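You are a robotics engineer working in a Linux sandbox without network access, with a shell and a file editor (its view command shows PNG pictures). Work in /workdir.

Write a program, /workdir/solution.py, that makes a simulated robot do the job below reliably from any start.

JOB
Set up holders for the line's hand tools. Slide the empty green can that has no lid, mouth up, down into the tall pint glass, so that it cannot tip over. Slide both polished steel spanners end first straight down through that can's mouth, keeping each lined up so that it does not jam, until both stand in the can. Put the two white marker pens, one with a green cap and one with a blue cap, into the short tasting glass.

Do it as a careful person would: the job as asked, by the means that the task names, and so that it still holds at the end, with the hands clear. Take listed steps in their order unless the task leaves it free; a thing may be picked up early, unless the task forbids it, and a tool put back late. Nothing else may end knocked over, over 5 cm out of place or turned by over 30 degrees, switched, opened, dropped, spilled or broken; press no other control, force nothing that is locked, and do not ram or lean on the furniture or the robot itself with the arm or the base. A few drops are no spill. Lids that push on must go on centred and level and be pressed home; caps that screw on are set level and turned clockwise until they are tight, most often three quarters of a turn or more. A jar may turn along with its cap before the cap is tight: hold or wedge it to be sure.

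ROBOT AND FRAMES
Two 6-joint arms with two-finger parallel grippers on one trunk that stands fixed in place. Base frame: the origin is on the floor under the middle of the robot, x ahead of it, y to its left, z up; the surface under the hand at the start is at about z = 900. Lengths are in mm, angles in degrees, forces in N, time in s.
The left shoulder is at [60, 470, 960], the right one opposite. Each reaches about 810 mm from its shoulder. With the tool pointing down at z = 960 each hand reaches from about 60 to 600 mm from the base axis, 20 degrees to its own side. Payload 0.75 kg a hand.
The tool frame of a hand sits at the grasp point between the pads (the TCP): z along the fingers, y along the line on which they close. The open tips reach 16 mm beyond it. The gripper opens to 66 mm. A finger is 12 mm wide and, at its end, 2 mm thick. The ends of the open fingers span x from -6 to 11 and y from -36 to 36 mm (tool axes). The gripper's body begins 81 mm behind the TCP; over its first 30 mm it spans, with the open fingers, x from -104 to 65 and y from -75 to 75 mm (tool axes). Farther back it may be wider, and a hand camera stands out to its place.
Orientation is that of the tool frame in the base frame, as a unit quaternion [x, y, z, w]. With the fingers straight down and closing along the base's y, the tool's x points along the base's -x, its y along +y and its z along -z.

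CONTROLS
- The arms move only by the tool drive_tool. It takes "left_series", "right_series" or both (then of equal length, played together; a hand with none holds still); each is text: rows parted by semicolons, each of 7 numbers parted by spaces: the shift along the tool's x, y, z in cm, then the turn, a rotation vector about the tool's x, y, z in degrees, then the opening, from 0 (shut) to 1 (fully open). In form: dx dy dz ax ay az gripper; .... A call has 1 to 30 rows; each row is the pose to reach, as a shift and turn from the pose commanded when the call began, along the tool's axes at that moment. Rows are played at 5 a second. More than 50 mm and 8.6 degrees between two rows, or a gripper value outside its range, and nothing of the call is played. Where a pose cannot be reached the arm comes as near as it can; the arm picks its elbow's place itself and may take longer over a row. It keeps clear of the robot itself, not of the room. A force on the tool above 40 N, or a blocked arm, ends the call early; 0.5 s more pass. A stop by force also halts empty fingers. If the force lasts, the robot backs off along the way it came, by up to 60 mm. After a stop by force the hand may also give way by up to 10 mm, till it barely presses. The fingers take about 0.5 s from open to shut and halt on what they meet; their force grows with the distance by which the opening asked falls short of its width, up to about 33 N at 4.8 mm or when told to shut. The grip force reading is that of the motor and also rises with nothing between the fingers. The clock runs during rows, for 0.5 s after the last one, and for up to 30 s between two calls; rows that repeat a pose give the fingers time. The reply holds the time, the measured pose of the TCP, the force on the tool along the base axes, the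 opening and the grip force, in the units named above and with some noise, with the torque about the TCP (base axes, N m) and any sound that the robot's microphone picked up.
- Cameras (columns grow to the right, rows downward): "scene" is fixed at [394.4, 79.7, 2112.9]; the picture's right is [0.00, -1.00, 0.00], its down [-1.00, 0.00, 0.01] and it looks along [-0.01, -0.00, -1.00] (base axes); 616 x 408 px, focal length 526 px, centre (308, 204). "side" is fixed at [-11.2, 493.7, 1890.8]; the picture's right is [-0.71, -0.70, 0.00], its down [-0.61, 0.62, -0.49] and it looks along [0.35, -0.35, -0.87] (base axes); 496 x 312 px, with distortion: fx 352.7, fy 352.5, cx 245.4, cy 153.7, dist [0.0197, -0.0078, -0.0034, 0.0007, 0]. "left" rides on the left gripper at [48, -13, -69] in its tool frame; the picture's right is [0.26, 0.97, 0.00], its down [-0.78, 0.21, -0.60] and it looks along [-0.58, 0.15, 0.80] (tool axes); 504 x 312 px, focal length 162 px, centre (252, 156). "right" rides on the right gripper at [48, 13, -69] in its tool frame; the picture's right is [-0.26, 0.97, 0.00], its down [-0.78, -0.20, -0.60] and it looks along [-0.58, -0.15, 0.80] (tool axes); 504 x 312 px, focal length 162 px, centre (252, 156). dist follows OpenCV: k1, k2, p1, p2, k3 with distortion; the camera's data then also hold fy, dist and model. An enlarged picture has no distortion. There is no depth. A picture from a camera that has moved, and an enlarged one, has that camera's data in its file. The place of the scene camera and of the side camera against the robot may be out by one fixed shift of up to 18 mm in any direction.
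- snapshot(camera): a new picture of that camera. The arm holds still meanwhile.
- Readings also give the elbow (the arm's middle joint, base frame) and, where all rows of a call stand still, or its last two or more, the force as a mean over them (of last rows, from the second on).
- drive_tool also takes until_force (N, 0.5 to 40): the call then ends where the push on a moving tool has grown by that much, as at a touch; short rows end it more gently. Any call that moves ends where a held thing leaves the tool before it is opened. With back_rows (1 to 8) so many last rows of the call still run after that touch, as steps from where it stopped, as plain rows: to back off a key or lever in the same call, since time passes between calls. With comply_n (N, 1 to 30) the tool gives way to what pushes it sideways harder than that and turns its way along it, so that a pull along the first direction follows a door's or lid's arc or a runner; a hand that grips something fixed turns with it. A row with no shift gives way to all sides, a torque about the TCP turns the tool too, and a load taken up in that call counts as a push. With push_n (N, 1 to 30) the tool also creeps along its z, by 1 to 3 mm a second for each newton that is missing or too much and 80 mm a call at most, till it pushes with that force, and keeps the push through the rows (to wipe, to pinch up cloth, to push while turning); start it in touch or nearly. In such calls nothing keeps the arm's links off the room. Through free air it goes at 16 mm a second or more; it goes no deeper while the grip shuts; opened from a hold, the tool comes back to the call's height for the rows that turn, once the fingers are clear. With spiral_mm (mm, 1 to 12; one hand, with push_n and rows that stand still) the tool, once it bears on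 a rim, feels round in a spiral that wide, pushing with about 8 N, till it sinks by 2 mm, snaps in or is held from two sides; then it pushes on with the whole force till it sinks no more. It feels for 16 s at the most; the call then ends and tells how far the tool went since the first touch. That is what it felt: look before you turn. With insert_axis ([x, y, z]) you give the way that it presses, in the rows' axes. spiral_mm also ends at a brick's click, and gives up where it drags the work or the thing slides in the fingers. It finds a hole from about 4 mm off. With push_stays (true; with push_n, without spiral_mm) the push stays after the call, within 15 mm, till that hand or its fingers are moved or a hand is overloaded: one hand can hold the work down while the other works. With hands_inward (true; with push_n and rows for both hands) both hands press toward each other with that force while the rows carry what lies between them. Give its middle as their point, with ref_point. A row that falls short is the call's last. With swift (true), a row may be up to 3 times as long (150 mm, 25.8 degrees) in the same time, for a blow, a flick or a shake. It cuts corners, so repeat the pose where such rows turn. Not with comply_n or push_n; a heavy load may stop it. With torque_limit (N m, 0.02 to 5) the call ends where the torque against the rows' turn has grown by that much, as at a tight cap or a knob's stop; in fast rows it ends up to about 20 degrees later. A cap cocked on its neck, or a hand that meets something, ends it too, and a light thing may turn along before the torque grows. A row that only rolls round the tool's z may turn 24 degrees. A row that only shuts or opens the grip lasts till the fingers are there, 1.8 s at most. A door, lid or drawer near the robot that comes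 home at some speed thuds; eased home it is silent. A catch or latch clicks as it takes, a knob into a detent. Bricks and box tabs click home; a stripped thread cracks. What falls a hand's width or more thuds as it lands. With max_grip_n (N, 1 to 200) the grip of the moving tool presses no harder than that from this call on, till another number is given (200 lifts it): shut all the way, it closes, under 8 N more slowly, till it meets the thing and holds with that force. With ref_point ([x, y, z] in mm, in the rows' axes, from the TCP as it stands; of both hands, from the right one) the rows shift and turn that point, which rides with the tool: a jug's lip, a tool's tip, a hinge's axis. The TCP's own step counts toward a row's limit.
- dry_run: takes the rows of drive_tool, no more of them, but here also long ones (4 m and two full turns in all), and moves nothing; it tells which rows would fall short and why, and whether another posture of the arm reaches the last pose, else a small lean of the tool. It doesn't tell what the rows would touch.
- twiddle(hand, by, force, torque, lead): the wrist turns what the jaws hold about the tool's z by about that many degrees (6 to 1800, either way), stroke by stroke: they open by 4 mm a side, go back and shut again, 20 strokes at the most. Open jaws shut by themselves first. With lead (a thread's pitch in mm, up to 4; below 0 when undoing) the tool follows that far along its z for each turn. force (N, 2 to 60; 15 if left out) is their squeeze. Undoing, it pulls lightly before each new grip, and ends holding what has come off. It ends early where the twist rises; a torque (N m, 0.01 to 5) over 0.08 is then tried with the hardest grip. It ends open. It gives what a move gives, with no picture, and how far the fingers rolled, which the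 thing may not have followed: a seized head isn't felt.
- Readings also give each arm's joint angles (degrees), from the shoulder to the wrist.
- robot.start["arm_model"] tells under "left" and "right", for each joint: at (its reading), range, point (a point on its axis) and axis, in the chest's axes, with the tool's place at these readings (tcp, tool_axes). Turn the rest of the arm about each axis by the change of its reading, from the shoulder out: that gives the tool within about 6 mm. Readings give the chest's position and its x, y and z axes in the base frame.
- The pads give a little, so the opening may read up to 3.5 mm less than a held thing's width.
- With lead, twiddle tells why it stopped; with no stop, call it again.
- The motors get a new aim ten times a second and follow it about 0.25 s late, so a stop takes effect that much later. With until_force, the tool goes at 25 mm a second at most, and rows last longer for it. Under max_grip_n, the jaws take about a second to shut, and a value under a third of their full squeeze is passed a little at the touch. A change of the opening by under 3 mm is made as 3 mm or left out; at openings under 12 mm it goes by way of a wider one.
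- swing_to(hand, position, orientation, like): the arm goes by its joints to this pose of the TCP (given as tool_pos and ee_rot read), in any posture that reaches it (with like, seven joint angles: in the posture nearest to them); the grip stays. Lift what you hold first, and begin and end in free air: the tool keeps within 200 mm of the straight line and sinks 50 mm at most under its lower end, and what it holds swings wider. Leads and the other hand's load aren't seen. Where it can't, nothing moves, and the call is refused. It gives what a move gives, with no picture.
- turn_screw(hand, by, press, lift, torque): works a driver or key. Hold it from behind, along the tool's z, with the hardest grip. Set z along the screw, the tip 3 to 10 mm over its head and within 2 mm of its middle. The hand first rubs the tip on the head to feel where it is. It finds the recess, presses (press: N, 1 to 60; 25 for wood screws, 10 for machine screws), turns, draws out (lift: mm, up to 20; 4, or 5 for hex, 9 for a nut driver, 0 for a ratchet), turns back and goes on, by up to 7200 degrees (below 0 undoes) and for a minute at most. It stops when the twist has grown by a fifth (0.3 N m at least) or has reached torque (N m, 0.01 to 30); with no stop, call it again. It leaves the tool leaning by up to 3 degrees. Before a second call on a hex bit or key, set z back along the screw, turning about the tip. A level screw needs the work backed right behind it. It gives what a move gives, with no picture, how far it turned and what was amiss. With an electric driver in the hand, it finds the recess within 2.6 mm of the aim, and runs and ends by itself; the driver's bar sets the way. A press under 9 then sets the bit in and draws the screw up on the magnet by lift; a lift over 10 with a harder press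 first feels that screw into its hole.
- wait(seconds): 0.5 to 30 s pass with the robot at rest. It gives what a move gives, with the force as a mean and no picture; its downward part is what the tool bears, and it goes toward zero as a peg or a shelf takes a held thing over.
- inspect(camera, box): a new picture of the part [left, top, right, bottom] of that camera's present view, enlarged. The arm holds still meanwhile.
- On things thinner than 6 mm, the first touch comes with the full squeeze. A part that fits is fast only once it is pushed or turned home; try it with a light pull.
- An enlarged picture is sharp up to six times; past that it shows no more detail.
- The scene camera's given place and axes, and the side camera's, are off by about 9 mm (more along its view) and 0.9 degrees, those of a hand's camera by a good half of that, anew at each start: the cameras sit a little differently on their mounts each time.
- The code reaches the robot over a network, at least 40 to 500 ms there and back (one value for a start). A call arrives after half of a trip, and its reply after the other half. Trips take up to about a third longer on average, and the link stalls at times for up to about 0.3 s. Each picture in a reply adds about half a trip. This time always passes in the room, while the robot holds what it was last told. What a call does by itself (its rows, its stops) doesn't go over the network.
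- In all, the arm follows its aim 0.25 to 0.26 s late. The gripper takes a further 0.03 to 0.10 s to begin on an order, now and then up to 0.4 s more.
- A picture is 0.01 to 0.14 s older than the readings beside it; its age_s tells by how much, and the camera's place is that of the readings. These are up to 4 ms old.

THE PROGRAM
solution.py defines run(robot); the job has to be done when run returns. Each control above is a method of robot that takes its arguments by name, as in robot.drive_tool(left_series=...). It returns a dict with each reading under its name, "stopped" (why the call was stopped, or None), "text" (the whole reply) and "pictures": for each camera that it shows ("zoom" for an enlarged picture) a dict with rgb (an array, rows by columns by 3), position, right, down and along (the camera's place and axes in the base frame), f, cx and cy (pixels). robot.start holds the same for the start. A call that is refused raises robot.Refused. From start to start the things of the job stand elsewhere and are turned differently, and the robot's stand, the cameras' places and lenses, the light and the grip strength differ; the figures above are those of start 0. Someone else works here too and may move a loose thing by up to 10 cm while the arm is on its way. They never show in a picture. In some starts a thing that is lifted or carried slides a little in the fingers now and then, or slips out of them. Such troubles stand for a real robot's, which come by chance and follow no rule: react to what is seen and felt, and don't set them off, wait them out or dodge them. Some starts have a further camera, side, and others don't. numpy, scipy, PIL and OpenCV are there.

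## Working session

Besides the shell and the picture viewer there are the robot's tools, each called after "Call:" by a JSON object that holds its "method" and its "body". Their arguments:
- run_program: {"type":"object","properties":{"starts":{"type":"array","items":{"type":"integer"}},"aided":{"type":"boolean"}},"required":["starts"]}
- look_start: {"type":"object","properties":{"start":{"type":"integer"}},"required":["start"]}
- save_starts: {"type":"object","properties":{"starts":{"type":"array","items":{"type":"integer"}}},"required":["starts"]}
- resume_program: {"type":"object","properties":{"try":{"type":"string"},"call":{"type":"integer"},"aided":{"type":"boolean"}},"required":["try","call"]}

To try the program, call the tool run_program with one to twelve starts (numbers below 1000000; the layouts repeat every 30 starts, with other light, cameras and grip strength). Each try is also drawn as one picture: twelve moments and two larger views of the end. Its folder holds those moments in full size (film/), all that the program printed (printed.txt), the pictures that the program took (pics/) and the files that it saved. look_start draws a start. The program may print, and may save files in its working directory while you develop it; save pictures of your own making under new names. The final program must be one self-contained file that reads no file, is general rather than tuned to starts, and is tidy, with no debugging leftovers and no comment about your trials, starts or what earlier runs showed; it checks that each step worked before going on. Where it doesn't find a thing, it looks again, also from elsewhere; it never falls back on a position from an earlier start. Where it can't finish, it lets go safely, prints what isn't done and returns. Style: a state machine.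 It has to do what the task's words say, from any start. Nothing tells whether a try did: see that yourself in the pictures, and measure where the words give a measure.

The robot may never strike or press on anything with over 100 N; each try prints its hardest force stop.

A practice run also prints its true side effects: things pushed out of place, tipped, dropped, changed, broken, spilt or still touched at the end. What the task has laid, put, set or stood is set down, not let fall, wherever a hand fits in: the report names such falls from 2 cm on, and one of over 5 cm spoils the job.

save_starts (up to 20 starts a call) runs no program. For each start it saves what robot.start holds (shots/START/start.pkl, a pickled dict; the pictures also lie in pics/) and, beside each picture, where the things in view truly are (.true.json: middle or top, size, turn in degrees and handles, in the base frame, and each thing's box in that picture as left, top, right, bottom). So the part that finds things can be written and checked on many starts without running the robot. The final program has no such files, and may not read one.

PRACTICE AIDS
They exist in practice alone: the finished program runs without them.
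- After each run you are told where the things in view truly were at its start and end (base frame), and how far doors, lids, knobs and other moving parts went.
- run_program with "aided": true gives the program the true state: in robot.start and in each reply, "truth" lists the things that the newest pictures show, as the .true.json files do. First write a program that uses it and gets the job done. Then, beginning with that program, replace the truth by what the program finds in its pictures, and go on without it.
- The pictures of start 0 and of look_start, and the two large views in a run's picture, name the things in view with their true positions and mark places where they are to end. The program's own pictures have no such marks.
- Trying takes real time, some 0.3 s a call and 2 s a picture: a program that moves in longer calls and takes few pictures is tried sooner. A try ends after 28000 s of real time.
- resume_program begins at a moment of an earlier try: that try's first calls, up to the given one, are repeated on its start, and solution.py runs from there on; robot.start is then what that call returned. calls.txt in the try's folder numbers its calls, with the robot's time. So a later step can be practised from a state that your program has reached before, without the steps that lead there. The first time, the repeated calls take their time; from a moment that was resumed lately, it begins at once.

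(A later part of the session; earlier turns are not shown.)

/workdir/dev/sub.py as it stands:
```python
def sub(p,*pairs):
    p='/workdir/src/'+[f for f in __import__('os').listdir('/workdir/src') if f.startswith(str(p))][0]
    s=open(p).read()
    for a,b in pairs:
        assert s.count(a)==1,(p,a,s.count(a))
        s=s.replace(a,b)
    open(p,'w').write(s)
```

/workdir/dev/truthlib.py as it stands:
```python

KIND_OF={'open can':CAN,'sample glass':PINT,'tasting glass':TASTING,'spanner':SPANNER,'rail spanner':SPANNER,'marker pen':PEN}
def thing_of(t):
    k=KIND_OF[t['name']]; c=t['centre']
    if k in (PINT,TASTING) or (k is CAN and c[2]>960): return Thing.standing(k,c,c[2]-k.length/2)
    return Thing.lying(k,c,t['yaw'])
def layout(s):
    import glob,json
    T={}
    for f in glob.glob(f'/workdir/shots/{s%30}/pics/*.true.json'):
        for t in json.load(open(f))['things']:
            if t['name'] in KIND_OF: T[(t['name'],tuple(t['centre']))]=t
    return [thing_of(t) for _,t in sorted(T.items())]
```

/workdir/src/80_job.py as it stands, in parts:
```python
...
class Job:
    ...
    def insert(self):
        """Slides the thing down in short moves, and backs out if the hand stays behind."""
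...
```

```bash
cd /workdir && cat src/50_vision.py src/55_bench.py
```

```text
# ------------------------------------------------------------------ vision

# Round things as (place along the axis, radius): what makes their silhouette, and the rings drawn on them.
PROFILES = {CAN: [(-77, 26), (-69, 33), (59, 33), (77, 29.3)], PEN: [(-67.5, 8.5), (23, 9), (66, 8.7), (67.5, 7.5)]}
RINGS = {CAN: [(77, 29.3), (77, 26.7), (-69, 33)], PEN: [(-58, 8.6), (21, 8.8)],
         PINT: [(75, 42.0), (75, 39.5)], TASTING: [(46, 39.8), (46, 37.4)]}


def circle(x, radius, count=36):
    angles = np.linspace(0, 2 * math.pi, count + 1)
    return np.column_stack([np.full(count + 1, x), radius * np.cos(angles), radius * np.sin(angles)])


def pieces(line, length=5.0):
    """A line through points, cut into short pieces (pairs of points)."""
    cuts = [np.linspace(a, b, math.ceil(np.linalg.norm(b - a) / length) + 1) for a, b in zip(line, line[1:])]
    return np.concatenate([np.stack([cut[:-1], cut[1:]], 1) for cut in cuts])


def spanner_pieces():
    """The spanner's edges, with the steel to their left; z is half its thickness there."""
    def round_about(centre, radius, half_thickness, count):
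        return circle(half_thickness, radius, count)[:, [1, 2, 0]] + [*centre, 0]

    handle = np.array([(-68.5, -7.5, 2), (-63, -6.5, 2), (-55, -6, 2), (0, -6, 2), (20, -6.4, 2), (43, -7.2, 2), (60, -9.2, 2)])
    jaw = np.array([(82.5, 12, 3), (69, 7.2, 3), (67.6, 0, 3), (73, -5.5, 3), (86.5, -2.4, 3)])[::-1]
    lines = [handle, handle[::-1] * [1, -1, 1], jaw, round_about(OPEN_HEAD, 14.7, 3, 24)[3:24],
             round_about(RING_HEAD, 10.6, 4.5, 16), round_about(RING_HEAD, 7.0, 4.5, 10)[::-1]]
    return np.concatenate([pieces(line) for line in lines])


SPANNER_PIECES = spanner_pieces()


def outline(thing, eye):
    """Pieces of the edges that a thing shows to an eye, in the thing's own frame."""
    kind, eye = thing.kind, place(inverse(thing.frame), eye)
    if kind is SPANNER:
        along, sight = SPANNER_PIECES[:, 1] - SPANNER_PIECES[:, 0], eye - SPANNER_PIECES[:, 0]
        averted = np.sign(np.cross(along, sight)[:, 2]) * np.sign(eye[2])
        joined = np.linalg.norm(SPANNER_PIECES[1:, 0] - SPANNER_PIECES[:-1, 1], axis=1) < 0.1
        corners = SPANNER_PIECES[1:, 0][joined & (averted[1:] != averted[:-1])]
        return np.concatenate([SPANNER_PIECES * np.where([False, False, True], averted[:, None, None], 1),
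                               np.stack([corners, corners * [1, 1, -1]], 1)])
    found = []
    if kind in PROFILES:
        points = np.vstack([circle(*ring) for ring in PROFILES[kind]])
        local = (points - eye) @ axes_along(unit(-eye), [0.6, 0.48, 0.64])
        hull = cv2.convexHull(np.float32(local[:, 1:] / np.maximum(local[:, :1], 1) * 1000), returnPoints=False).ravel()
        found.append(pieces(points[np.append(hull, hull[0])], 6.0))
    for x, radius in RINGS[kind]:
        ring = pieces(circle(x, radius, 12 if kind is PEN else 36), 10.0)
        seen_whole = kind not in PROFILES or (kind is CAN and eye[0] > x)
        found.append(ring if seen_whole else ring[ring.mean(1)[:, 1:] @ eye[1:] > radius ** 2])
    return np.concatenate(found)


def edge_field(rgb):
    """For each pixel a vector at twice the angle of the edge there, about 1 long where that edge stands out."""
    image = cv2.GaussianBlur(rgb.astype(np.float32), (0, 0), 1.0)
    gx, gy = (cv2.Sobel(image, -1, *order, scale=0.125) for order in ((1, 0), (0, 1)))
    xx, yy, xy = (cv2.transform(product, np.ones((1, 3), np.float32)) for product in (gx * gx, gy * gy, gx * gy))
    usual = 1.2 * cv2.GaussianBlur(np.sqrt(xx + yy), (0, 0), 6.0) + 1.5
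    return np.dstack([yy - xx, -2 * xy]) / (xx + yy + usual ** 2)[..., None]


def changes(view, backdrop):
    """A view that is light where it differs from an earlier one from the same place, and dark elsewhere."""
    before = cv2.warpPerspective(backdrop.rgb, view.matrix @ np.linalg.inv(backdrop.matrix), view.rgb.shape[1::-1],
                                 borderMode=cv2.BORDER_REPLICATE)
    now, before = (cv2.GaussianBlur(np.float32(image), (0, 0), 0.8) for image in (view.rgb, before))
    before *= np.median((now + 1) / (before + 1), axis=(0, 1))
    gap = np.maximum(now - cv2.dilate(before, None), cv2.erode(before, None) - now).max(2)
    light = cv2.morphologyEx(np.clip((gap - 3) / 14, 0, 1), cv2.MORPH_CLOSE, np.ones((3, 3)))
    other = View(np.uint8(np.dstack([20 + 100 * light] * 3)), view.frame, view.f, view.centre)
    other.screens = view.screens + backdrop.screens
    return other


def edge_vectors(along):
    """What edge_field gives for a clear edge that runs along each of these directions."""
    u, v = unit(along + 1e-9).T
    return np.column_stack([u * u - v * v, 2 * u * v])


class Look:
    """A view made ready for fitting.

    It leaves out what the arms and some things hide, the edges of things behind, and all under a level,
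    except through the mouth of a holder that is given as a shaft."""

    def __init__(self, view, hiding=(), behind=(), level=0.0, shaft=None):
        self.view, self.level, self.shaft = view, level, shaft
        self.clear = 1 - cv2.morphologyEx(np.uint8(view.rgb.max(2) == 0), cv2.MORPH_OPEN, np.ones((21, 21)))
        for points in view.screens + [thing.skin() for thing in hiding]:
            corners = np.clip(view.project(points[view.depth(points) > 10]), -9999, 9999).astype(np.int32)
            if len(corners) > 2:
                cv2.fillConvexPoly(self.clear, cv2.convexHull(corners), 0)
        for thing in behind:
            edges = place(thing.frame, outline(thing, view.eye))
            edges = view.project(edges[view.depth(edges).min(1) > 20]).astype(np.int32)
            cv2.polylines(self.clear, list(edges), False, 0, math.ceil(2 * view.f / np.linalg.norm(thing.end() - view.eye)))
        self.clear = cv2.erode(self.clear, np.ones((5, 5), np.uint8), borderValue=0).astype(np.float32)
        self.fields = {0: np.dstack([edge_field(view.rgb) * self.clear[..., None], self.clear])}

    def sees(self, points):
        return (self.view.sample(self.clear, points[None])[0] > 0.5) & (self.view.depth(points) > 20)

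    def colours(self, points):
        return self.view.sample(self.view.rgb, points[None])[0][self.sees(points)].astype(float) + 1

    def outline(self, thing):
        edges = outline(thing, self.view.eye)
        points = place(thing.frame, edges[:, 0])
        shown = points[:, 2] > self.level
        if self.shaft:
            crossings = self.view.on_level(self.view.project(points), self.level)
            shown |= np.linalg.norm(crossings - self.shaft.top, axis=1) < self.shaft.kind.bore
        return edges[shown] if shown.any() else edges

    def field(self, stage):
        """The edge field and what is in sight, blurred the more the higher the stage."""
        if stage not in self.fields:
            self.fields[stage] = cv2.GaussianBlur(self.field(stage - 1), (0, 0), 1.6 ** (stage - 1))
        return self.fields[stage]

    def scale(self, thing):
        """The mm to a pixel at a thing."""
        return max(self.view.depth(thing.centre), 60) / self.view.f

    def commands(self, thing):
        """Whether most of a thing is in sight, from above and in enough detail to tell it from others."""
        return (self.sees(thing.around(6)).mean() > 0.66 and self.scale(thing) < 1.1
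                and unit(self.view.eye - thing.centre)[2] > 0.55)

    def scores(self, edges, frames, blur=0.1):
        """For each of some poses: how many pixels of an outline meet edges, and how many are in sight."""
        stage = int(np.clip(math.log(blur, 1.6) + 1, 0, 7))
        ends = np.vstack([edges.transpose(2, 1, 0).reshape(3, -1), np.ones(2 * len(edges))])
        x, y, z = (np.float32(inverse(self.view.frame)[:3] @ frames) @ np.float32(ends)).transpose(1, 0, 2)
        zoom = np.float32(self.view.f) / np.where(z > 20, z, np.float32(1e-3))
        (u0, u1), (v0, v1) = (np.split(part * zoom + np.float32(centre - 0.5), 2, 1) for part, centre in zip((x, y), self.view.centre))
        field = cv2.remap(self.field(stage), np.clip((u0 + u1) / 2, -9, 9999), np.clip((v0 + v1) / 2, -9, 9999), cv2.INTER_LINEAR)
        u, v = u1 - u0, v1 - v0
        length = np.hypot(u, v) + 1e-3
        met = ((u * u - v * v) * field[..., 0] + 2 * u * v * field[..., 1]) / length
        return met.sum(1) * 1.25 ** stage, (length * field[..., 2]).sum(1)

    def evidence(self, thing, frames, blur=0.1):
        """For each of some poses of a thing: by how many pixels more of its outline meet edges than by chance."""
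        met, in_sight = self.scores(self.outline(thing), frames, blur)
        return met - 0.12 * in_sight

    def match(self, thing, edges=None):
        """The share of a thing's outline in sight that meets edges, and the mm in sight."""
        edges = self.outline(thing) if edges is None else edges
        met, in_sight = np.ravel(self.scores(edges, thing.frame[None])) * self.scale(thing)
        return met / max(in_sight, 40), in_sight


def agreement(looks, thing):
    """The share of a thing's outline that meets edges, over several looks."""
    shares, lengths = np.array([look.match(thing) for look in looks]).T
    return shares @ lengths / max(lengths.sum(), 80)


def facing(thing, eye, alongs):
    """Points at some places along a round thing, on the side that it turns to an eye."""
    across = axes_along(thing.axis, eye - thing.centre)
    ring = thing.kind.radius * across[:, 1:] @ np.array([[-0.7, -0.35, 0, 0.35, 0.7], [0.7, 0.94, 1, 0.94, 0.7]])
    return (thing.centre + np.outer(alongs, thing.axis)[:, None] + ring.T).reshape(-1, 3)


def cap_colour(look, pen):
    """The colour of a pen's cap and plug against its white barrel: "green", "blue" or None."""
    cap, barrel = (look.colours(facing(pen, look.view.eye, alongs))
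                   for alongs in ([-63, *range(28, 64, 4)], range(-52, 17, 4)))
    if min(len(cap), len(barrel)) < 3:
        return None
    red, green, blue = np.median(cap, 0) / np.median(barrel, 0)
    if red < 0.7 and max(green, blue) > 1.3 * red:
        return "green" if green > blue else "blue"
    return None


def likeness(look, thing):
    """How well a look shows a thing at its pose: the match of its outline, marked down for what does not suit."""
    share, eye = look.match(thing)[0], look.view.eye
    if thing.kind is PEN and not cap_colour(look, thing):
        return 0.0
    if thing.kind is SPANNER:
        edges, steel = outline(thing, eye), look.colours(np.linspace(thing.end(-0.7), thing.end(0.6), 20))
        if len(steel) > 5 and np.median(steel.min(1) / steel.max(1)) < 0.6:
            return 0.0
        jaw, in_sight = look.match(thing, edges[edges[:, 0, 0] > 60])
        return min(share, 1.3 * jaw) if in_sight > 60 else share
    if thing.kind is CAN:
        parts = [look.colours(points) for points in (facing(thing, eye, range(-60, 75, 6)), place(thing.frame, circle(66, 31.5)))]
        green = max((np.mean(part[:, 1] > 1.03 * part[:, ::2].mean(1) + 1) for part in parts if len(part) > 10), default=1.0)
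        return share * min(1.0, green / 0.12)
    return share


def fit(thing, looks, spread, pivot=None, rounds=9):
    """The pose near a thing's own that best explains the looks.

    spread tells how far it may shift along, and turn about, the axes of the pivot (its own, if left out)."""
    pivot = thing.frame if pivot is None else pivot
    spread, chance = np.asarray(spread, float), np.random.default_rng(0)

    def frames(x):
        moves = np.tile(np.eye(4), (len(x), 1, 1))
        moves[:, :3, 3] = x[:, :3] * spread[:3]
        moves[:, :3, :3] = Rotation.from_rotvec(x[:, 3:] * spread[3:], degrees=True).as_matrix()
        return pivot @ moves @ (inverse(pivot) @ thing.frame)

    reach = max(spread[:3].max(), spread[3:].max() * thing.kind.length / 100)
    x = np.vstack([np.zeros(6), chance.normal(size=(1500, 6)) * chance.uniform(0.3, 1.2, (1500, 1))])
    best = thing
    for step in np.geomspace(0.3, 0.2 / reach, rounds):
        x = np.clip(x, -2.5, 2.5) * (spread > 0)
        poses, score = frames(x), -1.5 * (x ** 2).sum(1)
        for look in looks:
            scale = look.scale(thing)
            score += look.evidence(best, poses, max(0.6 * step * reach, 0.6) / scale) * scale
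        order = np.argsort(-score)[:40]
        best, x = Thing(thing.kind, poses[order[0]]), x[order]
        a, b, c = chance.integers(0, 40, (3, 500))
        steps = 0.5 * (x[b] - x[c]) * (chance.random((500, 1)) < 0.5) + step * chance.normal(size=(500, 6)) * chance.random((500, 1))
        x = np.vstack([x, x[np.minimum(a, b)] + steps])
    return best


def spots(look, thing, count):
    """Copies of a thing at the origin, moved to where its outline, seen from above, best meets a look's edges."""
    level, yaws = (thing.end()[2], [0]) if thing.upright else (thing.centre[2], range(0, 180, 4))
    grid = level_grid(WORK_LOW, WORK_HIGH, 0.75, level)
    field = edge_field(look.view.sample(look.view.rgb, grid)) * look.view.sample(look.clear, grid)[..., None]
    field = cv2.GaussianBlur(cv2.resize(field, None, fx=1 / 3, fy=1 / 3, interpolation=cv2.INTER_AREA), (0, 0), 0.5)
    edges = place(thing.frame, outline(thing, thing.centre + 2000 * UP + 0.1 * EX))
    edges = edges[np.abs(edges[:, 0, 2] - level) < 12] - thing.centre
    edges = np.concatenate([pieces(edge, 1.0) for edge in edges])
    scores = []
    for yaw in yaws:
        flat = (edges @ turn(UP, yaw).T)[..., 1::-1]
        kernel = np.zeros((81, 81, 2), np.float32)
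        for sign in (-1, 1):
            cells = np.round(sign * flat.mean(1) / 2.25).astype(int) + 40
            np.add.at(kernel, (cells[:, 1], cells[:, 0]), edge_vectors(flat[:, 1] - flat[:, 0]))
        scores.append(sum(cv2.filter2D(field[..., i], -1, kernel[..., i], borderType=cv2.BORDER_CONSTANT) for i in (0, 1)))
    best, turned = np.max(scores, 0), np.argmax(scores, 0)
    peaks = np.argwhere((best == cv2.dilate(best, np.ones((9, 9), np.uint8))) & (best > 0.1 * len(edges)))
    peaks = peaks[np.argsort(-best[tuple(peaks.T)])[:count]]
    return [thing.moved(pose([*(WORK_LOW + 0.75 + 2.25 * peak), 0], turn(UP, yaws[turned[tuple(peak)]]))) for peak in peaks]


# ------------------------------------------------------ what is on the bench

SURE = {PINT: 0.38, TASTING: 0.38, CAN: 0.28, SPANNER: 0.3, PEN: 0.33}     # likeness that counts as found
SURPLUS = 0.1                                                              # more, if all are accounted for


def refit(thing, looks, shift, angle=0.0, rounds=9):
    """Fits a thing that stands or lies on the bench."""
    level = pose(thing.centre, turn(UP, 0 if thing.upright else bearing(thing.axis)))
    shifts = np.broadcast_to(shift, 2)
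    return fit(thing, looks, [*shifts, 0, 0, 0, 0 if thing.upright else angle], level, rounds)


def candidates(look, model, count):
    """Things like a model that a look may show, each with its likeness."""
    turns = [np.eye(3)] if model.upright else [np.eye(3), turn(UP, 180)]
    turns += [turn(EX, 180), turn(EY, 180)] if model.kind is SPANNER else []
    found = []
    for spot in filter(look.commands, spots(look, model, count)):
        fitted = [refit(Thing(spot.kind, spot.frame @ pose(axes=way)), [look], 3 if model.upright else (10, 3), 2, 6)
                  for way in turns]
        found.append(max(((likeness(look, thing), thing) for thing in fitted), key=lambda entry: entry[0]))
    return sorted(found, key=lambda entry: -entry[0])


def overlap(a, b):
    """Whether two things would have to be in the same place."""
    lines = [thing.centre[:2] + np.outer(np.linspace(-0.4, 0.4, 17) * thing.kind.length, thing.axis[:2]) for thing in (a, b)]
    gaps = np.linalg.norm(lines[0][:, None] - lines[1], axis=2).min(1)
    reach = 0.55 * (a.kind.radius + b.kind.radius)
    return gaps.min() < reach if a.upright or b.upright else np.mean(gaps < reach) > 0.4


def evidence(looks, thing, blur=0.1):
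    """By how many mm more of a thing's outline meet edges than by chance, over several looks."""
    return sum(look.evidence(thing, thing.frame[None], blur / look.scale(thing))[0] * look.scale(thing) for look in looks)


def sight(thing, views, hiding=(), level=0.0, doubt=0.0):
    """A thing as some views show it above a level, close to where it was; None if it is not there.

    It counts as unmoved unless the evidence grows by the share doubt."""
    looks = [Look(view, hiding, level=level) for view in views]
    seen = fit(thing, looks, [1.5 * (len(views) > 1), 5, 5, 0, 0, 0]) if thing.upright else refit(thing, looks, 6, 3)
    if evidence(looks, seen) < (1 + doubt) * evidence(looks, thing):
        seen = thing
    return seen if max(likeness(look, seen) for look in looks) > 0.8 * SURE[thing.kind] else None


def sight_held(thing, grip, views, behind=()):
    """A held thing as some views show it, though it may have slid or turned; None if they do not show it.

    grip is the frame of the grip on it: x along the thing, y across the fingers."""
    looks = [Look(view, behind=behind) for view in views]
    close, far = [3, 2, 2.5, 1.5, 5, 1.5], [12, 2, 4, 3, 18, 6]
    seated, slid = fit(thing, looks, close, grip), fit(thing, looks, far, grip, 14)
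    slid = fit(slid, looks, close, slid.frame @ inverse(thing.frame) @ grip)
    seen = slid if evidence(looks, slid) > 1.07 * evidence(looks, seated) + 4 else seated
    return seen if agreement(looks, seen) > 0.27 else None


def find_can(view):
    """The open can, and the pint glass too if the can stands in it; an empty list if there is none."""
    look = Look(view)
    on_bench, raised = (candidates(look, Thing.standing(CAN, (0, 0), TABLE + lift), 3) for lift in (0, PINT.floor))
    for score, can in raised[:1]:
        pint = sight(Thing.standing(PINT, can.centre), [view], [can])
        if score > 0.8 * SURE[CAN] and pint and pint.holds(can):
            return [can, pint]
    if not on_bench or on_bench[0][0] < SURE[CAN]:
        on_bench = candidates(look, Thing.lying(CAN, (0, 0), 0), 12)
    return [can for score, can in on_bench[:1] if score > SURE[CAN]]


def leaning_in(holder, kind, foot, toward, top=1, across=EX):
    """A rod that stands on a holder's floor, that far from its middle, and points to a place."""
    foot = holder.end(-1) + holder.kind.floor * holder.axis + foot
    up = unit(toward - foot)
    return Thing(kind, pose(foot + up * kind.length / 2, axes_along(top * up, across)))


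def pens_in(glass, views):
    """The pens that stand in a glass, one of each colour at most."""
    looks, best = [Look(view) for view in views], {}
    for top, way, (foot, rim) in itertools.product((-1, 1), range(0, 360, 45), ((10, 18), (-12, 27))):
        guess = leaning_in(glass, PEN, foot * heading(way), glass.end() + rim * heading(way), top)
        pen = fit(guess, looks, [2.5, 8, 8, 0, 7, 7], rounds=7)
        met = sum(np.prod(look.match(pen)) for look in looks)
        colour = next(filter(None, (cap_colour(look, pen) for look in looks)), None)
        if colour and glass.holds(pen) and agreement(looks, pen) > 0.3 and met > best.get(colour, [0])[0]:
            best[colour] = met, Thing(PEN, pen.frame, colour)
    return [pen for _, pen in best.values()]


def glints_in(can, view):
    """Points where steel stands out over the can's dark mouth and even rim, as seen from above."""
    mouth = can.end()
    grid = level_grid(mouth - 32.2, mouth + 32.2, 0.5, mouth[2])
    grey = cv2.GaussianBlur(view.sample(view.rgb, grid).mean(2), (0, 0), 1)
    x, y, _ = np.moveaxis(grid - mouth, -1, 0)
    radius = np.hypot(x, y)
    dx, dy = np.gradient(grey / np.percentile(grey[(radius > 26) & (radius < 29)], 75))
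    contrast = np.where(radius < 22, np.hypot(dx, dy), np.abs(x * dy - y * dx) / radius)
    return view.on_level(view.project(grid[(contrast > 0.08) & (radius < 30)]), mouth[2] + 14)


def spanner_in(can, views, glints, placed):
    """How a spanner that was placed in the can has come to rest, by some views and the glints of its head."""
    looks = [Look(view, behind=[can], level=can.top[2], shaft=can) for view in views]
    foot, top = (placed.foot - can.foot) * [1, 1, 0], math.copysign(1, placed.axis[2])

    def support(guess, blur=0.1):
        return evidence(looks, guess, blur) + 0.05 * np.sum(guess.distance(glints) < 1.5)

    guesses = [leaning_in(can, SPANNER, foot, can.top + (23 - 7 * abs(heading(twist)[1])) * heading(way), top, heading(way + twist))
               for way in range(0, 360, 12) for twist in range(0, 360, 30)]
    guesses = sorted(guesses, key=lambda guess: -support(guess, 1.5))[:10]
    return max(guesses + [fit(guess, looks, [1.5, 2, 2, 10, 2, 2], pose(guess.top, guess.frame[:3, :3]), 7) for guess in guesses],
               key=support)


class Bench:
    """What is known of the things."""

    def __init__(self):
        self.free = []                              # holders, and rods that lie
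        self.stowed = {SPANNER: [], PEN: []}        # placed from the mouths of their holders
        self.clutter = None

    def of(self, kind):
        return [thing for thing in self.free if thing.kind is kind]

    def holder_for(self, kind):
        return next(iter(self.of(HOLDER_FOR[kind])), None)

    def inside(self, kind):
        """The things of a kind that stand in their holder. A rod that turns up on the bench is not among them."""
        holder = self.holder_for(kind)
        if holder is None:
            return []
        if kind is CAN:
            return [can for can in self.of(CAN) if holder.holds(can)]
        return [thing.moved(pose(holder.end())) for thing in self.stowed[kind][:COUNT[kind] - len(self.of(kind))]]

    def contents(self, holder):
        return [thing for kind, vessel in HOLDER_FOR.items() if vessel is holder.kind for thing in self.inside(kind)]

    def waiting(self, kind):
        return [thing for thing in self.of(kind) if thing not in self.inside(kind)]

    @property
    def things(self):
        return self.free + self.inside(SPANNER) + self.inside(PEN)

    def replace(self, old, new=None):
        self.free = [thing for thing in self.free if thing is not old] + [new] * (new is not None)

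    def stow(self, kind, rods):
        self.stowed[kind] = [rod.moved(pose(-self.holder_for(kind).end())) for rod in rods]

    def take(self, thing):
        if thing.kind in self.stowed:
            self.stow(thing.kind, self.inside(thing.kind))
        self.replace(thing)

    def put_in(self, thing):
        if thing.kind is CAN:
            self.free.append(thing)
        else:
            self.stow(thing.kind, self.inside(thing.kind) + [thing])

    def missing(self):
        """The kinds of which not all things are accounted for."""
        return [kind for kind, count in COUNT.items() if len(self.of(kind)) + len(self.stowed.get(kind, ())) < count]

    def confirm(self, thing, views, hiding=(), doubt=0.0):
        """A thing as some views show it, noted in its place; None, with nothing changed, if they do not show it.

        The foot of a can in the pint glass wedges in the middle of the glass."""
        glass = self.holder_for(CAN) if thing in self.inside(CAN) else None
        seen = sight(thing, views, [*hiding, *self.contents(thing)], glass.top[2] if glass else 0.0, doubt)
        if seen and glass:
            axis = unit(seen.top - glass.foot - PINT.floor * UP)
            seen = Thing(CAN, pose(seen.top - axis * CAN.length / 2, axes_along(axis, EX)))
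        self.replace(thing, seen or thing)
        return seen

    def recheck(self, view):
        """Forgets the things that are no longer where they were, as far as a view can tell."""
        look = Look(view)
        for thing in sorted(self.free, key=lambda thing: thing.kind is CAN):
            if look.sees(thing.skin()).mean() > 0.7 and not self.confirm(thing, [view]):
                self.replace(thing)

    def search(self, view, kinds):
        """Adds what a view shows of some kinds."""
        if CAN in kinds:
            for thing in find_can(view):
                self.replace(next(iter(self.of(thing.kind)), None), thing)
        look = Look(view, self.of(CAN) + self.inside(PEN))
        for kind in (PINT, TASTING, PEN, SPANNER):
            if kind in kinds and len(self.of(kind)) < COUNT[kind]:
                model = Thing.standing(kind, (0, 0)) if kind.bore else Thing.lying(kind, (0, 0), 0)
                for score, thing in candidates(look, model, 4 if kind.bore else 24):
                    clash = any(overlap(thing, other) and not thing.holds(other) for other in self.free)
                    needed = SURE[kind] + (0.0 if kind in self.missing() else SURPLUS)
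                    if score > needed and len(self.of(kind)) < COUNT[kind] and not clash:
                        self.free.append(thing)

    def note_clutter(self, view):
        """Marks what is strongly coloured and none of the job's: the crate, the controls and the like."""
        hsv = cv2.cvtColor(cv2.GaussianBlur(view.rgb, (0, 0), 2), cv2.COLOR_RGB2HSV)
        others = Look(view, self.things).clear > 0
        marks = cv2.morphologyEx(np.uint8((hsv[..., 1] > 125) & (hsv[..., 2] > 60) & others), cv2.MORPH_OPEN, np.ones((7, 7)))
        gaps = cv2.distanceTransform(1 - marks, cv2.DIST_L2, 3) * (view.eye[2] - TABLE) / view.f
        self.clutter = View(np.float32(np.clip(1.3 - gaps / 35, 0, 1)), view.frame, view.f, view.centre)

    def risk(self, points):
        """Grows with the low points that may be in clutter: they, and the bench under them, show among it."""
        low = points[points[:, 2] < TABLE + 190]
        if self.clutter is None or not len(low):
            return 0.0
        under = low * [1, 1, 0] + TABLE * UP
        return 8 * float(self.clutter.sample(self.clutter.rgb, np.array([low, under])).min(0).max())
```

```bash
cd /workdir && cat dev/lietest.py dev/build.sh dev/harness.py dev/rep.py dev/sub.py; cat dev/plantest.py
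```

```text
import sys,time; sys.path.insert(0,'/workdir/dev')
from load import *
load(globals(),pat='[0-6]*.py',extra=['/workdir/dev/truthlib.py'])
class B:
    def risk(s,p): return 0
rng=np.random.default_rng(1); ok=n=0
for s in range(30):
    r=Rb(s); arms=[Arm(r,'left'),Arm(r,'right')]; b=B(); T=layout(s); P=Planner(arms,b); o=f'{s:2d}'; t0=time.time()
    pint=[t for t in T if t.kind is PINT][0]; can=[t for t in T if t.kind is CAN][0]; T.remove(can)
    for k in range(3):
        while True:
            yaw=rng.uniform(0,360); c=Thing.lying(CAN,can.centre+100*heading(yaw)+rng.normal(size=3)*45,yaw)
            if min(c.distance(t.skin()).min() for t in T)>1 and c.skin()[:,0].min()>can.centre[0]-170: break
        b.things=T+[c]; pick,cost=P.transfer(c,pint,[]); n+=1; ok+=pick is not None
        o+=f' | {c.centre[:2].round()} {yaw:.0f} '+(f'NONE({len(list(P.picks(c)))})' if pick is None else f'{pick.arm.name[0]} {pick.cost:.0f}/{cost:.0f} s{(pick.way[1]-pick.way[2])[:3,3]@c.axis:.0f}')
    print(o,flush=True)
print(ok,n)
#!/bin/bash
# development build: program + logging harness (+ experiment hooks)
cd /workdir; cat src/*.py dev/cal.py dev/truthlib.py dev/harness.py "$@" > solution.py; python3 -m pyflakes solution.py 2>/dev/null; python3 -c "import solution"


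# ---- development harness
import pickle,time,traceback
np.set_printoptions(precision=1,suppress=True,linewidth=200)
SHOTS=[]; LOG=[]; MORE=dict(log=LOG); NOW=dict(state='')
class Spy:
    def __init__(s,robot):
        s.r=robot; s.start=robot.start; s.Refused=robot.Refused; s.truth=robot.start.get('truth'); s.last=robot.start; s.n=0
    def __getattr__(s,name):
        def call(**k):
            r=getattr(s.r,name)(**k); s.n+=1
            if r.get('truth'): s.truth=r['truth']
            if 'clock' in r: s.last=r
            if r.get('stopped'): note('STOP',name,r['stopped'])
            for line in r.get('text','').split('\n'):
                if 'sound' in line or 'heard' in line: note('SOUND',line[:120])
            return r
        return call
def note(*a): LOG.append(f"{NOW['robot'].n:4d} {NOW['robot'].last['clock']:6.1f} "+' '.join(str(x) for x in a))
def start_key(robot): return tuple(round(float(x),1) for x in robot.start['pictures']['scene']['position'])
def shot_of(view):
    for i,s in enumerate(SHOTS):
        if s['id'] is view.rgb: return i
    d={k:v for k,v in view.__dict__.items()}; d['rgb']=cv2.imencode('.png',view.rgb)[1]
    SHOTS.append(dict(label=NOW['state'],view=d,id=view.rgb,truth=NOW['robot'].truth,n=NOW['robot'].n,drawn=[])); return len(SHOTS)-1
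def true_near(thing):
    ts=[t for t in NOW['robot'].truth or [] if KIND_OF.get(t['name']) is thing.kind]
    t=min(ts,key=lambda t:np.linalg.norm(t['centre']-thing.centre),default=None)
    return '' if t is None else f"true-est {t['centre']-thing.centre} tilt {t.get('tilt')}"
CALLS=[]; MORE['calls']=CALLS
def watch(name,vi):
    f=globals()[name]
    def g(*a,**k):
        r=f(*a,**k); views=a[vi] if isinstance(a[vi],list) else [a[vi]]; ids=[shot_of(v) for v in views]
        res=[t for t in (r if isinstance(r,list) else [r]) if t is not None]
        pack=lambda t:(t.kind.name,t.frame)
        hiding=a[2] if len(a)>2 and name=="sight" else ()
        for i in ids: SHOTS[i]['drawn']+= [pack(t) for t in res]
        CALLS.append(dict(name=name,ids=ids,thing=pack(a[0]) if isinstance(a[0],Thing) else None,res=[pack(t) for t in res],hiding=[pack(t) for t in hiding],arg=a[1] if name=='sight_held' else a[3] if name=='sight' and len(a)>3 else None,state=NOW['state']))
        if NOW['state']!='SURVEY' or not res:
          note('  ',name,ids,*[f"{t.kind.name[:3]} m{[round(float(Look(v,hiding).match(t)[0]),2) for v in views]}"+(f" d{t.centre-a[0].centre} a{angle_between(t.axis,a[0].axis):.0f}" if name[:5]=='sight' else f" top{t.top-a[0].end()}" if name[-3:]=='_in' else '')+' '+true_near(t) for t in res] or ['NONE '+(a[0].kind.name if isinstance(a[0],Thing) else '')])
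        return r
    globals()[name]=g
watch('sight',1); watch('sight_held',2); watch('pens_in',1)
_gl=glints_in
def glints_in(can,view):
    r=_gl(can,view); note('   glints_in',len(r)); return r
_pp=Job.plan_put
def _p(self,like=None):
    r=_pp(self,like)
    if like and r: note('   off',[((self.hold.thing.moved(w).foot-self.held.foot)@turn(UP,r.yaw)).round() for w in r.way[:2]],f'cost {r.cost:.1f} drop {r.drop}')
    return r
Job.plan_put=_p
_search=Bench.search
_confirm=Bench.confirm
def _c(self,thing,*a,**k):
    r=_confirm(self,thing,*a,**k)
    if r and r in self.inside(CAN): note('   nested',true_near(r),'lean',round(angle_between(r.axis,UP),1))
    return r
Bench.confirm=_c
def _s(self,view,kinds):
    _search(self,view,kinds); i=shot_of(view); SHOTS[i]['drawn']=[(t.kind.name,t.frame) for t in self.things]; L=Look(view)
    note('   search',i,[(t.kind.name[:3],round(float(likeness(L,t)),2)) for t in self.free],'missing',[k.name for k in self.missing()])
Bench.search=_s
_glide=Arm.glide
def _g(self,*a,**k):
    _glide(self,*a,**k)
    if NOW['state']=='INSERT': NOW.setdefault('lags',[]).append(round(float(self.miss(NOW['job'].hold.foot)[2])))
Arm.glide=_g
_print=print
def print(*a): _print(*a); note('PRINT',*a)
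def run(robot):
    robot=NOW['robot']=Spy(robot); job=NOW['job']=Job(robot); state=State.CALIBRATE; MORE['truth0']=robot.truth; t0=time.time()
    e=KNOWN_CAL.get(start_key(robot))
    if e:
        job.cameras.errors=np.array(e[0]); job.calibrated=True; state=State.SURVEY
        for a,x in zip(job.arms,e[1:]): a.errors=np.array(x)
    try:
        while state is not State.DONE:
            NOW['state']=state.name; old=state
            state=HOOK(job,state) if 'HOOK' in globals() else job.step(state)
            if old is State.CALIBRATE: MORE.update(err=[job.cameras.errors]+[a.errors for a in job.arms],key=start_key(robot))
            a=job.worker; x=''
            if old is State.CHOOSE and job.pick: x=f"{job.thing.kind.name} {a.name} top {job.pick.hold.top} pitch {180-angle_between(job.pick.hold.up,UP):.0f} cost {job.pick.cost:.1f}"
            if old in (State.APPROACH,State.GRASP): x=f"miss {a.miss(TIP)} op {a.opening} F {robot.last[a.name+'_ft_force']}"
            if old in (State.CARRY,State.ALIGN) and job.put: x=f"yaw {job.put.yaw:.0f} lane {job.put.lane@turn(UP,job.put.yaw)} drop {job.put.drop} cost {job.put.cost:.1f} wrist {a.q[4]:.0f} look {wrap(job.lookouts[-1]-job.put.yaw) if job.lookouts else 0:.0f}"
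            if old is State.INSERT: x=f"lags {NOW.pop('lags',[])} op {a.opening} miss {a.miss()}"
            note(old.name,x)
    except Exception:
        _print(traceback.format_exc()[-900:]); note(traceback.format_exc())
    finally:
        MORE['truth1']=robot.truth; _print(f"clock {robot.last['clock']:.0f} real {time.time()-t0:.0f}")
        for s in SHOTS: s.pop('id')
        pickle.dump(dict(shots=SHOTS,**MORE),open('log.pkl','wb')); open('log.txt','w').write('\n'.join(LOG)+'\n')
"""rep.py RUNGLOB : anomalies in the logs"""
import sys,glob,re,numpy as np
def vec(s): return np.array([float(x) for x in s.split()])
for f in sorted(glob.glob(f'/workdir/runs/{sys.argv[1]}/log.txt')):
    L=open(f).read().split('\n'); out=[]
    G=[vec(m.group(1)) for l in L if ' sight ' in l for m in [re.search(r'true-est \[([^\]]*)\]',l)] if m]
    g=np.median(G,0) if G else np.zeros(3); na=0
    for l in L:
        bad=any(k in l for k in ('PRINT','STOP','SOUND','Traceback','Error','SEARCH')) and 'PRINT done' not in l
        if 'NONE' in l and not (re.search(r'sight \[\d+\] NONE (pint|spanner|pen)',l) and l.split()[0] in [x.split()[0] for x in L if 'SURVEY' in x]): bad=True
        m=re.search(r'true-est \[([^\]]*)\]',l)
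        if m and '_in' not in l and np.linalg.norm(vec(m.group(1))-g)>float(sys.argv[2] if len(sys.argv)>2 else 6.5): bad=True
        m=re.search(r' d\[([^\]]*)\]',l)
        if m and np.linalg.norm(vec(m.group(1)))>7.5: bad=True
        m=re.search(r'lags \[([^\]]*)\]',l)
        if m and m.group(1) and min(map(int,m.group(1).split(',')))<-6: bad=True
        if bad: out.append(re.sub(r'\s+',' ',l)[:170])
    print(f.split('/')[-2],'gauge',np.round(g,1),'aligns',sum('sight_held' in l for l in L),'picks',sum('CHOOSE ' in l and 'cost' in l for l in L),'|',open(f.replace('log.txt','printed.txt')).read().strip().split('\n')[-2:])
    for l in out: print('   ',l)
def sub(p,*pairs):
    p='/workdir/src/'+[f for f in __import__('os').listdir('/workdir/src') if f.startswith(str(p))][0]
    s=open(p).read()
    for a,b in pairs:
        assert s.count(a)==1,(p,a,s.count(a))
        s=s.replace(a,b)
    open(p,'w').write(s)
import sys,time; sys.path.insert(0,'/workdir/dev')
from load import *
load(globals(),pat='[0-6]*.py',extra=['/workdir/dev/truthlib.py'])
class B:
    def risk(s,p): return 0
for s in map(int,sys.argv[1:]) if len(sys.argv)>1 else range(30):
    r=Rb(s); arms=[Arm(r,'left'),Arm(r,'right')]; b=B(); b.things=layout(s); P=Planner(arms,b); o=f'{s:2d}'; t0=time.time()
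    holder={CAN:[t for t in b.things if t.kind is PINT][0],PEN:[t for t in b.things if t.kind is TASTING][0]}
    for kind in (CAN,SPANNER,PEN):
        inside=[]
        for th in [t for t in b.things if t.kind is kind]:
            pick,c=P.transfer(th,holder[kind],inside)
            b.things.remove(th)
            if pick is None: o+=f' |{kind.name[:3]} NONE'; continue
            put=P.put_for(pick.arm,pick.hold,holder[kind],inside); a=pick.arm
            other=arms[1-arms.index(a)]
            lo=P.lookout(other,holder[kind].end()+50*UP,put.yaw,np.vstack([arm_points(a,q,HAND_BODY) for q in put.path]))
            a.q=a.through(pick.hover,pick.way[1:]+[pick.lift],20)[-1]; rt=P.route(a,put.path[0],pick.hold); a.q=a.home
            pitch=180-angle_between(pick.hold.up,UP); tl=angle_between(place(put.way[1],pick.hold.up)-put.way[1][:3,3],UP)
            done=pick.hold.thing.moved(put.way[-1]); drop=done.foot[2]-holder[kind].foot[2]-holder[kind].kind.floor; done=done.moved(pose(-drop*UP))
            o+=f' |{kind.name[:1]} {a.name[0]}{pick.hold.top:+d}{"f" if pick.hold.up[0]>0 else ""} {pick.cost:.0f}+{put.cost:.0f}'+(f' t{tl:.0f}' if tl>1 else '')+(f' d{drop:.0f}' if drop>1 else '')+(' NOLOOK' if lo is None else '')
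            b.things.append(done); inside.append(done)
            if kind is CAN: holder[SPANNER]=done
    print(o,f'{time.time()-t0:.0f}s',flush=True)
```

```bash
cd /workdir && python3 - <<'E'
import sys; sys.path.insert(0,'dev')
from sub import sub
sub(55 if False else 50 if False else '55',) if False else None
E
grep -n "0.05 \* np.sum" src/*.py; sed -i 's/0.05 \* np.sum(guess.distance/0.08 * np.sum(guess.distance/' src/5*.py; grep -n "0.08 \* np.sum" src/*.py; dev/build.sh; cp -r src /tmp/src_026; cat src/30_cameras.py | head -120
```

```text
src/55_bench.py:114:        return evidence(looks, guess, blur) + 0.05 * np.sum(guess.distance(glints) < 1.5)
src/55_bench.py:114:        return evidence(looks, guess, blur) + 0.08 * np.sum(guess.distance(glints) < 1.5)
# ------------------------------------------------- cameras and calibration

WORK_LOW, WORK_HIGH = np.array([200.0, -490.0]), np.array([820.0, 520.0])
SCENE_SPREAD = np.array([12, 12, 15, 0.7, 0.7, 0.7])
CALIBRATION_POSTURES = np.array([[35, 10, 65, -5, 100, 10], [30, 25, 45, 25, 95, 30], [30, 15, 65, 35, 75, 145],
                                 [30, 0, 85, 35, 70, 135], [45, -8, 88, 0, 80, -75], [60, 15, 65, -10, 60, -145],
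                                 [60, 20, 60, -50, 105, -130], [50, 30, 40, -40, 110, -140]], float)
SEARCH_POSTURES = np.array([[30, 5, 52, 0, 105, 0], [5, -5, 55, 0, 95, 160], [40, 10, 45, 0, 85, 160]], float)
GRAIN_GRID = level_grid(WORK_LOW, WORK_HIGH, 1.5, TABLE)


def grain_map(view):
    """The speckle of the bench seen from above, evened out in contrast, and where it is usable."""
    detail = view.f / abs(view.eye[2] - TABLE) * 1.5
    rgb = cv2.GaussianBlur(view.rgb, (0, 0), max(0.3, 0.35 * detail))
    rgb = view.sample(rgb, GRAIN_GRID).astype(np.float32)
    grey = rgb @ np.float32([0.5, 0.35, 0.15])
    usable = ((grey > 80) & (rgb[..., 2] > rgb[..., 0] - 12)).astype(np.uint8)
    usable = cv2.erode(usable, np.ones((5, 5), np.uint8)).astype(np.float32)

    def mean(image, sigma):
        return cv2.GaussianBlur(image * usable, (0, 0), sigma) / (cv2.GaussianBlur(usable, (0, 0), sigma) + 1e-3)

    grain = (mean(grey, 1.0) - mean(grey, 4.0)) * usable
    return np.clip(grain / np.sqrt(mean(grain ** 2, 7.0) + 1.0), -2.5, 2.5), usable


def peak_offset(before, at, after):
    curve = before - 2 * at + after
    return 0.5 * (before - after) / curve if curve < 0 else 0.0


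def match_grain(reference, view, reach, half=20):
    """Patches of bench in a view: their pixels, and where they lie in the reference map.

    The speckle turns from light to dark near glare, so either sign of the correlation counts."""
    grain, usable = grain_map(view)
    padded = cv2.copyMakeBorder(reference, reach, reach, reach, reach, cv2.BORDER_CONSTANT, value=0)
    side = 2 * half + 1
    energy = cv2.boxFilter(padded ** 2, -1, (side, side), normalize=False) + 0.1 * side ** 2
    seen, known = [], []
    for i, j in itertools.product(range(half, grain.shape[0] - half, half), range(half, grain.shape[1] - half, half)):
        window = np.s_[i - half:i + half + 1, j - half:j + half + 1]
        patch = grain[window]
        if usable[window].mean() < 0.75 or patch.std() < 0.35:
            continue
        fit = cv2.matchTemplate(padded[i - half:i + half + 1 + 2 * reach, j - half:j + half + 1 + 2 * reach],
                                patch, cv2.TM_CCORR)
        fit = np.abs(fit) / np.sqrt((patch ** 2).sum() * energy[i:i + 2 * reach + 1, j:j + 2 * reach + 1])
        u, v = np.unravel_index(fit.argmax(), fit.shape)
        if fit[u, v] > 0.35 and min(u, v) > 0 and max(u, v) < 2 * reach:
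            shift = [u - reach + peak_offset(*fit[u - 1:u + 2, v]), v - reach + peak_offset(*fit[u, v - 1:v + 2]), 0]
            seen.append(GRAIN_GRID[i, j])
            known.append(GRAIN_GRID[i, j] + 1.5 * np.array(shift))
    return view.project(np.reshape(seen, (-1, 3))), np.reshape(known, (-1, 3))


def register(reference, view, reaches):
    """Lays a hand's picture on the reference map; gives the pixels and bench points that agree."""
    weight = np.diag([0.05] * 3 + [0.12] * 3)
    chance = np.random.default_rng(0)
    error = np.zeros(6)
    for reach in reaches:
        pixels, points = match_grain(reference, view.moved(view.frame @ nudge(error)), reach)
        if len(points) < 12:
            return pixels[:0], points[:0]

        def misfit(x):
            return (view.moved(view.frame @ nudge(x)).on_level(pixels, TABLE) - points)[:, :2]

        if reach > 10:
            now = misfit(error)
            slope = np.stack([(misfit(error + d) - now) / 0.01 for d in np.eye(6) * 0.01], -1)
            picks = [chance.choice(len(points), 3, replace=False) for _ in range(300)]
            steps = [np.linalg.lstsq(np.vstack([*slope[k], weight]), -np.append(now[k], weight @ error), rcond=None)[0]
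                     for k in picks]
            error = error + max(steps, key=lambda s: np.maximum(0, 36 - ((now + slope @ s) ** 2).sum(1)).sum())
        error = least_squares(lambda x: np.append(misfit(x), weight @ x), error, loss="cauchy", f_scale=1.5).x
    agree = np.linalg.norm(misfit(error), axis=1) < 3
    if agree.sum() < max(12, 0.6 * len(agree)):
        agree[:] = False
    return pixels[agree], points[agree]


class Cameras:
    """Takes pictures, and gives them the true poses of their cameras once it is calibrated."""

    def __init__(self, robot, arms):
        self.robot, self.arms = robot, arms
        self.lens = View.of(robot.start["pictures"]["scene"])
        self.errors = np.zeros(6)

    def scene_frame(self, errors=None):
        return self.lens.frame @ nudge(self.errors if errors is None else errors)

    def enlarge(self, camera, box):
        """A picture of a part of a camera's view. Enlarged pictures are free of distortion."""
        return View.of(self.robot.inspect(camera=camera, box=[round(float(x)) for x in box])["pictures"]["zoom"])

    def screened(self, view, owner, interest=None):
        """Adds the parts of the arms as screens, except those that lie well beyond the point of interest."""
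        parts = [part for arm in self.arms for part in arm_screens(arm)[:2 if arm is owner else None]]
        view.screens = [part for part in parts if interest is None or view.depth(part).min() < view.depth(interest) + 25]
        return view

    @staticmethod
    def box_around(lens, points, most):
        pixels = lens.project(points)
        low, high = np.clip(pixels.min(0), 0, lens.size), np.clip(pixels.max(0), 0, lens.size)
        half = lens.size / 2 * np.clip(((high - low) / lens.size).max(), 1 / most, 1)
        middle = np.clip((low + high) / 2, half, lens.size - half)
        return np.append(middle - half, middle + half)

    def close_up(self, points, arm=None):
        """A picture of some points, as large as they allow: from overhead, or by the camera of an arm."""
        if arm:
            view = self.enlarge(arm.name, self.box_around(arm.lens.moved(arm.eye_frame), points, 5))
            view = view.moved(arm.camera_frame(arm.q, view.frame))
        else:
            lens = self.lens.moved(self.scene_frame())
```

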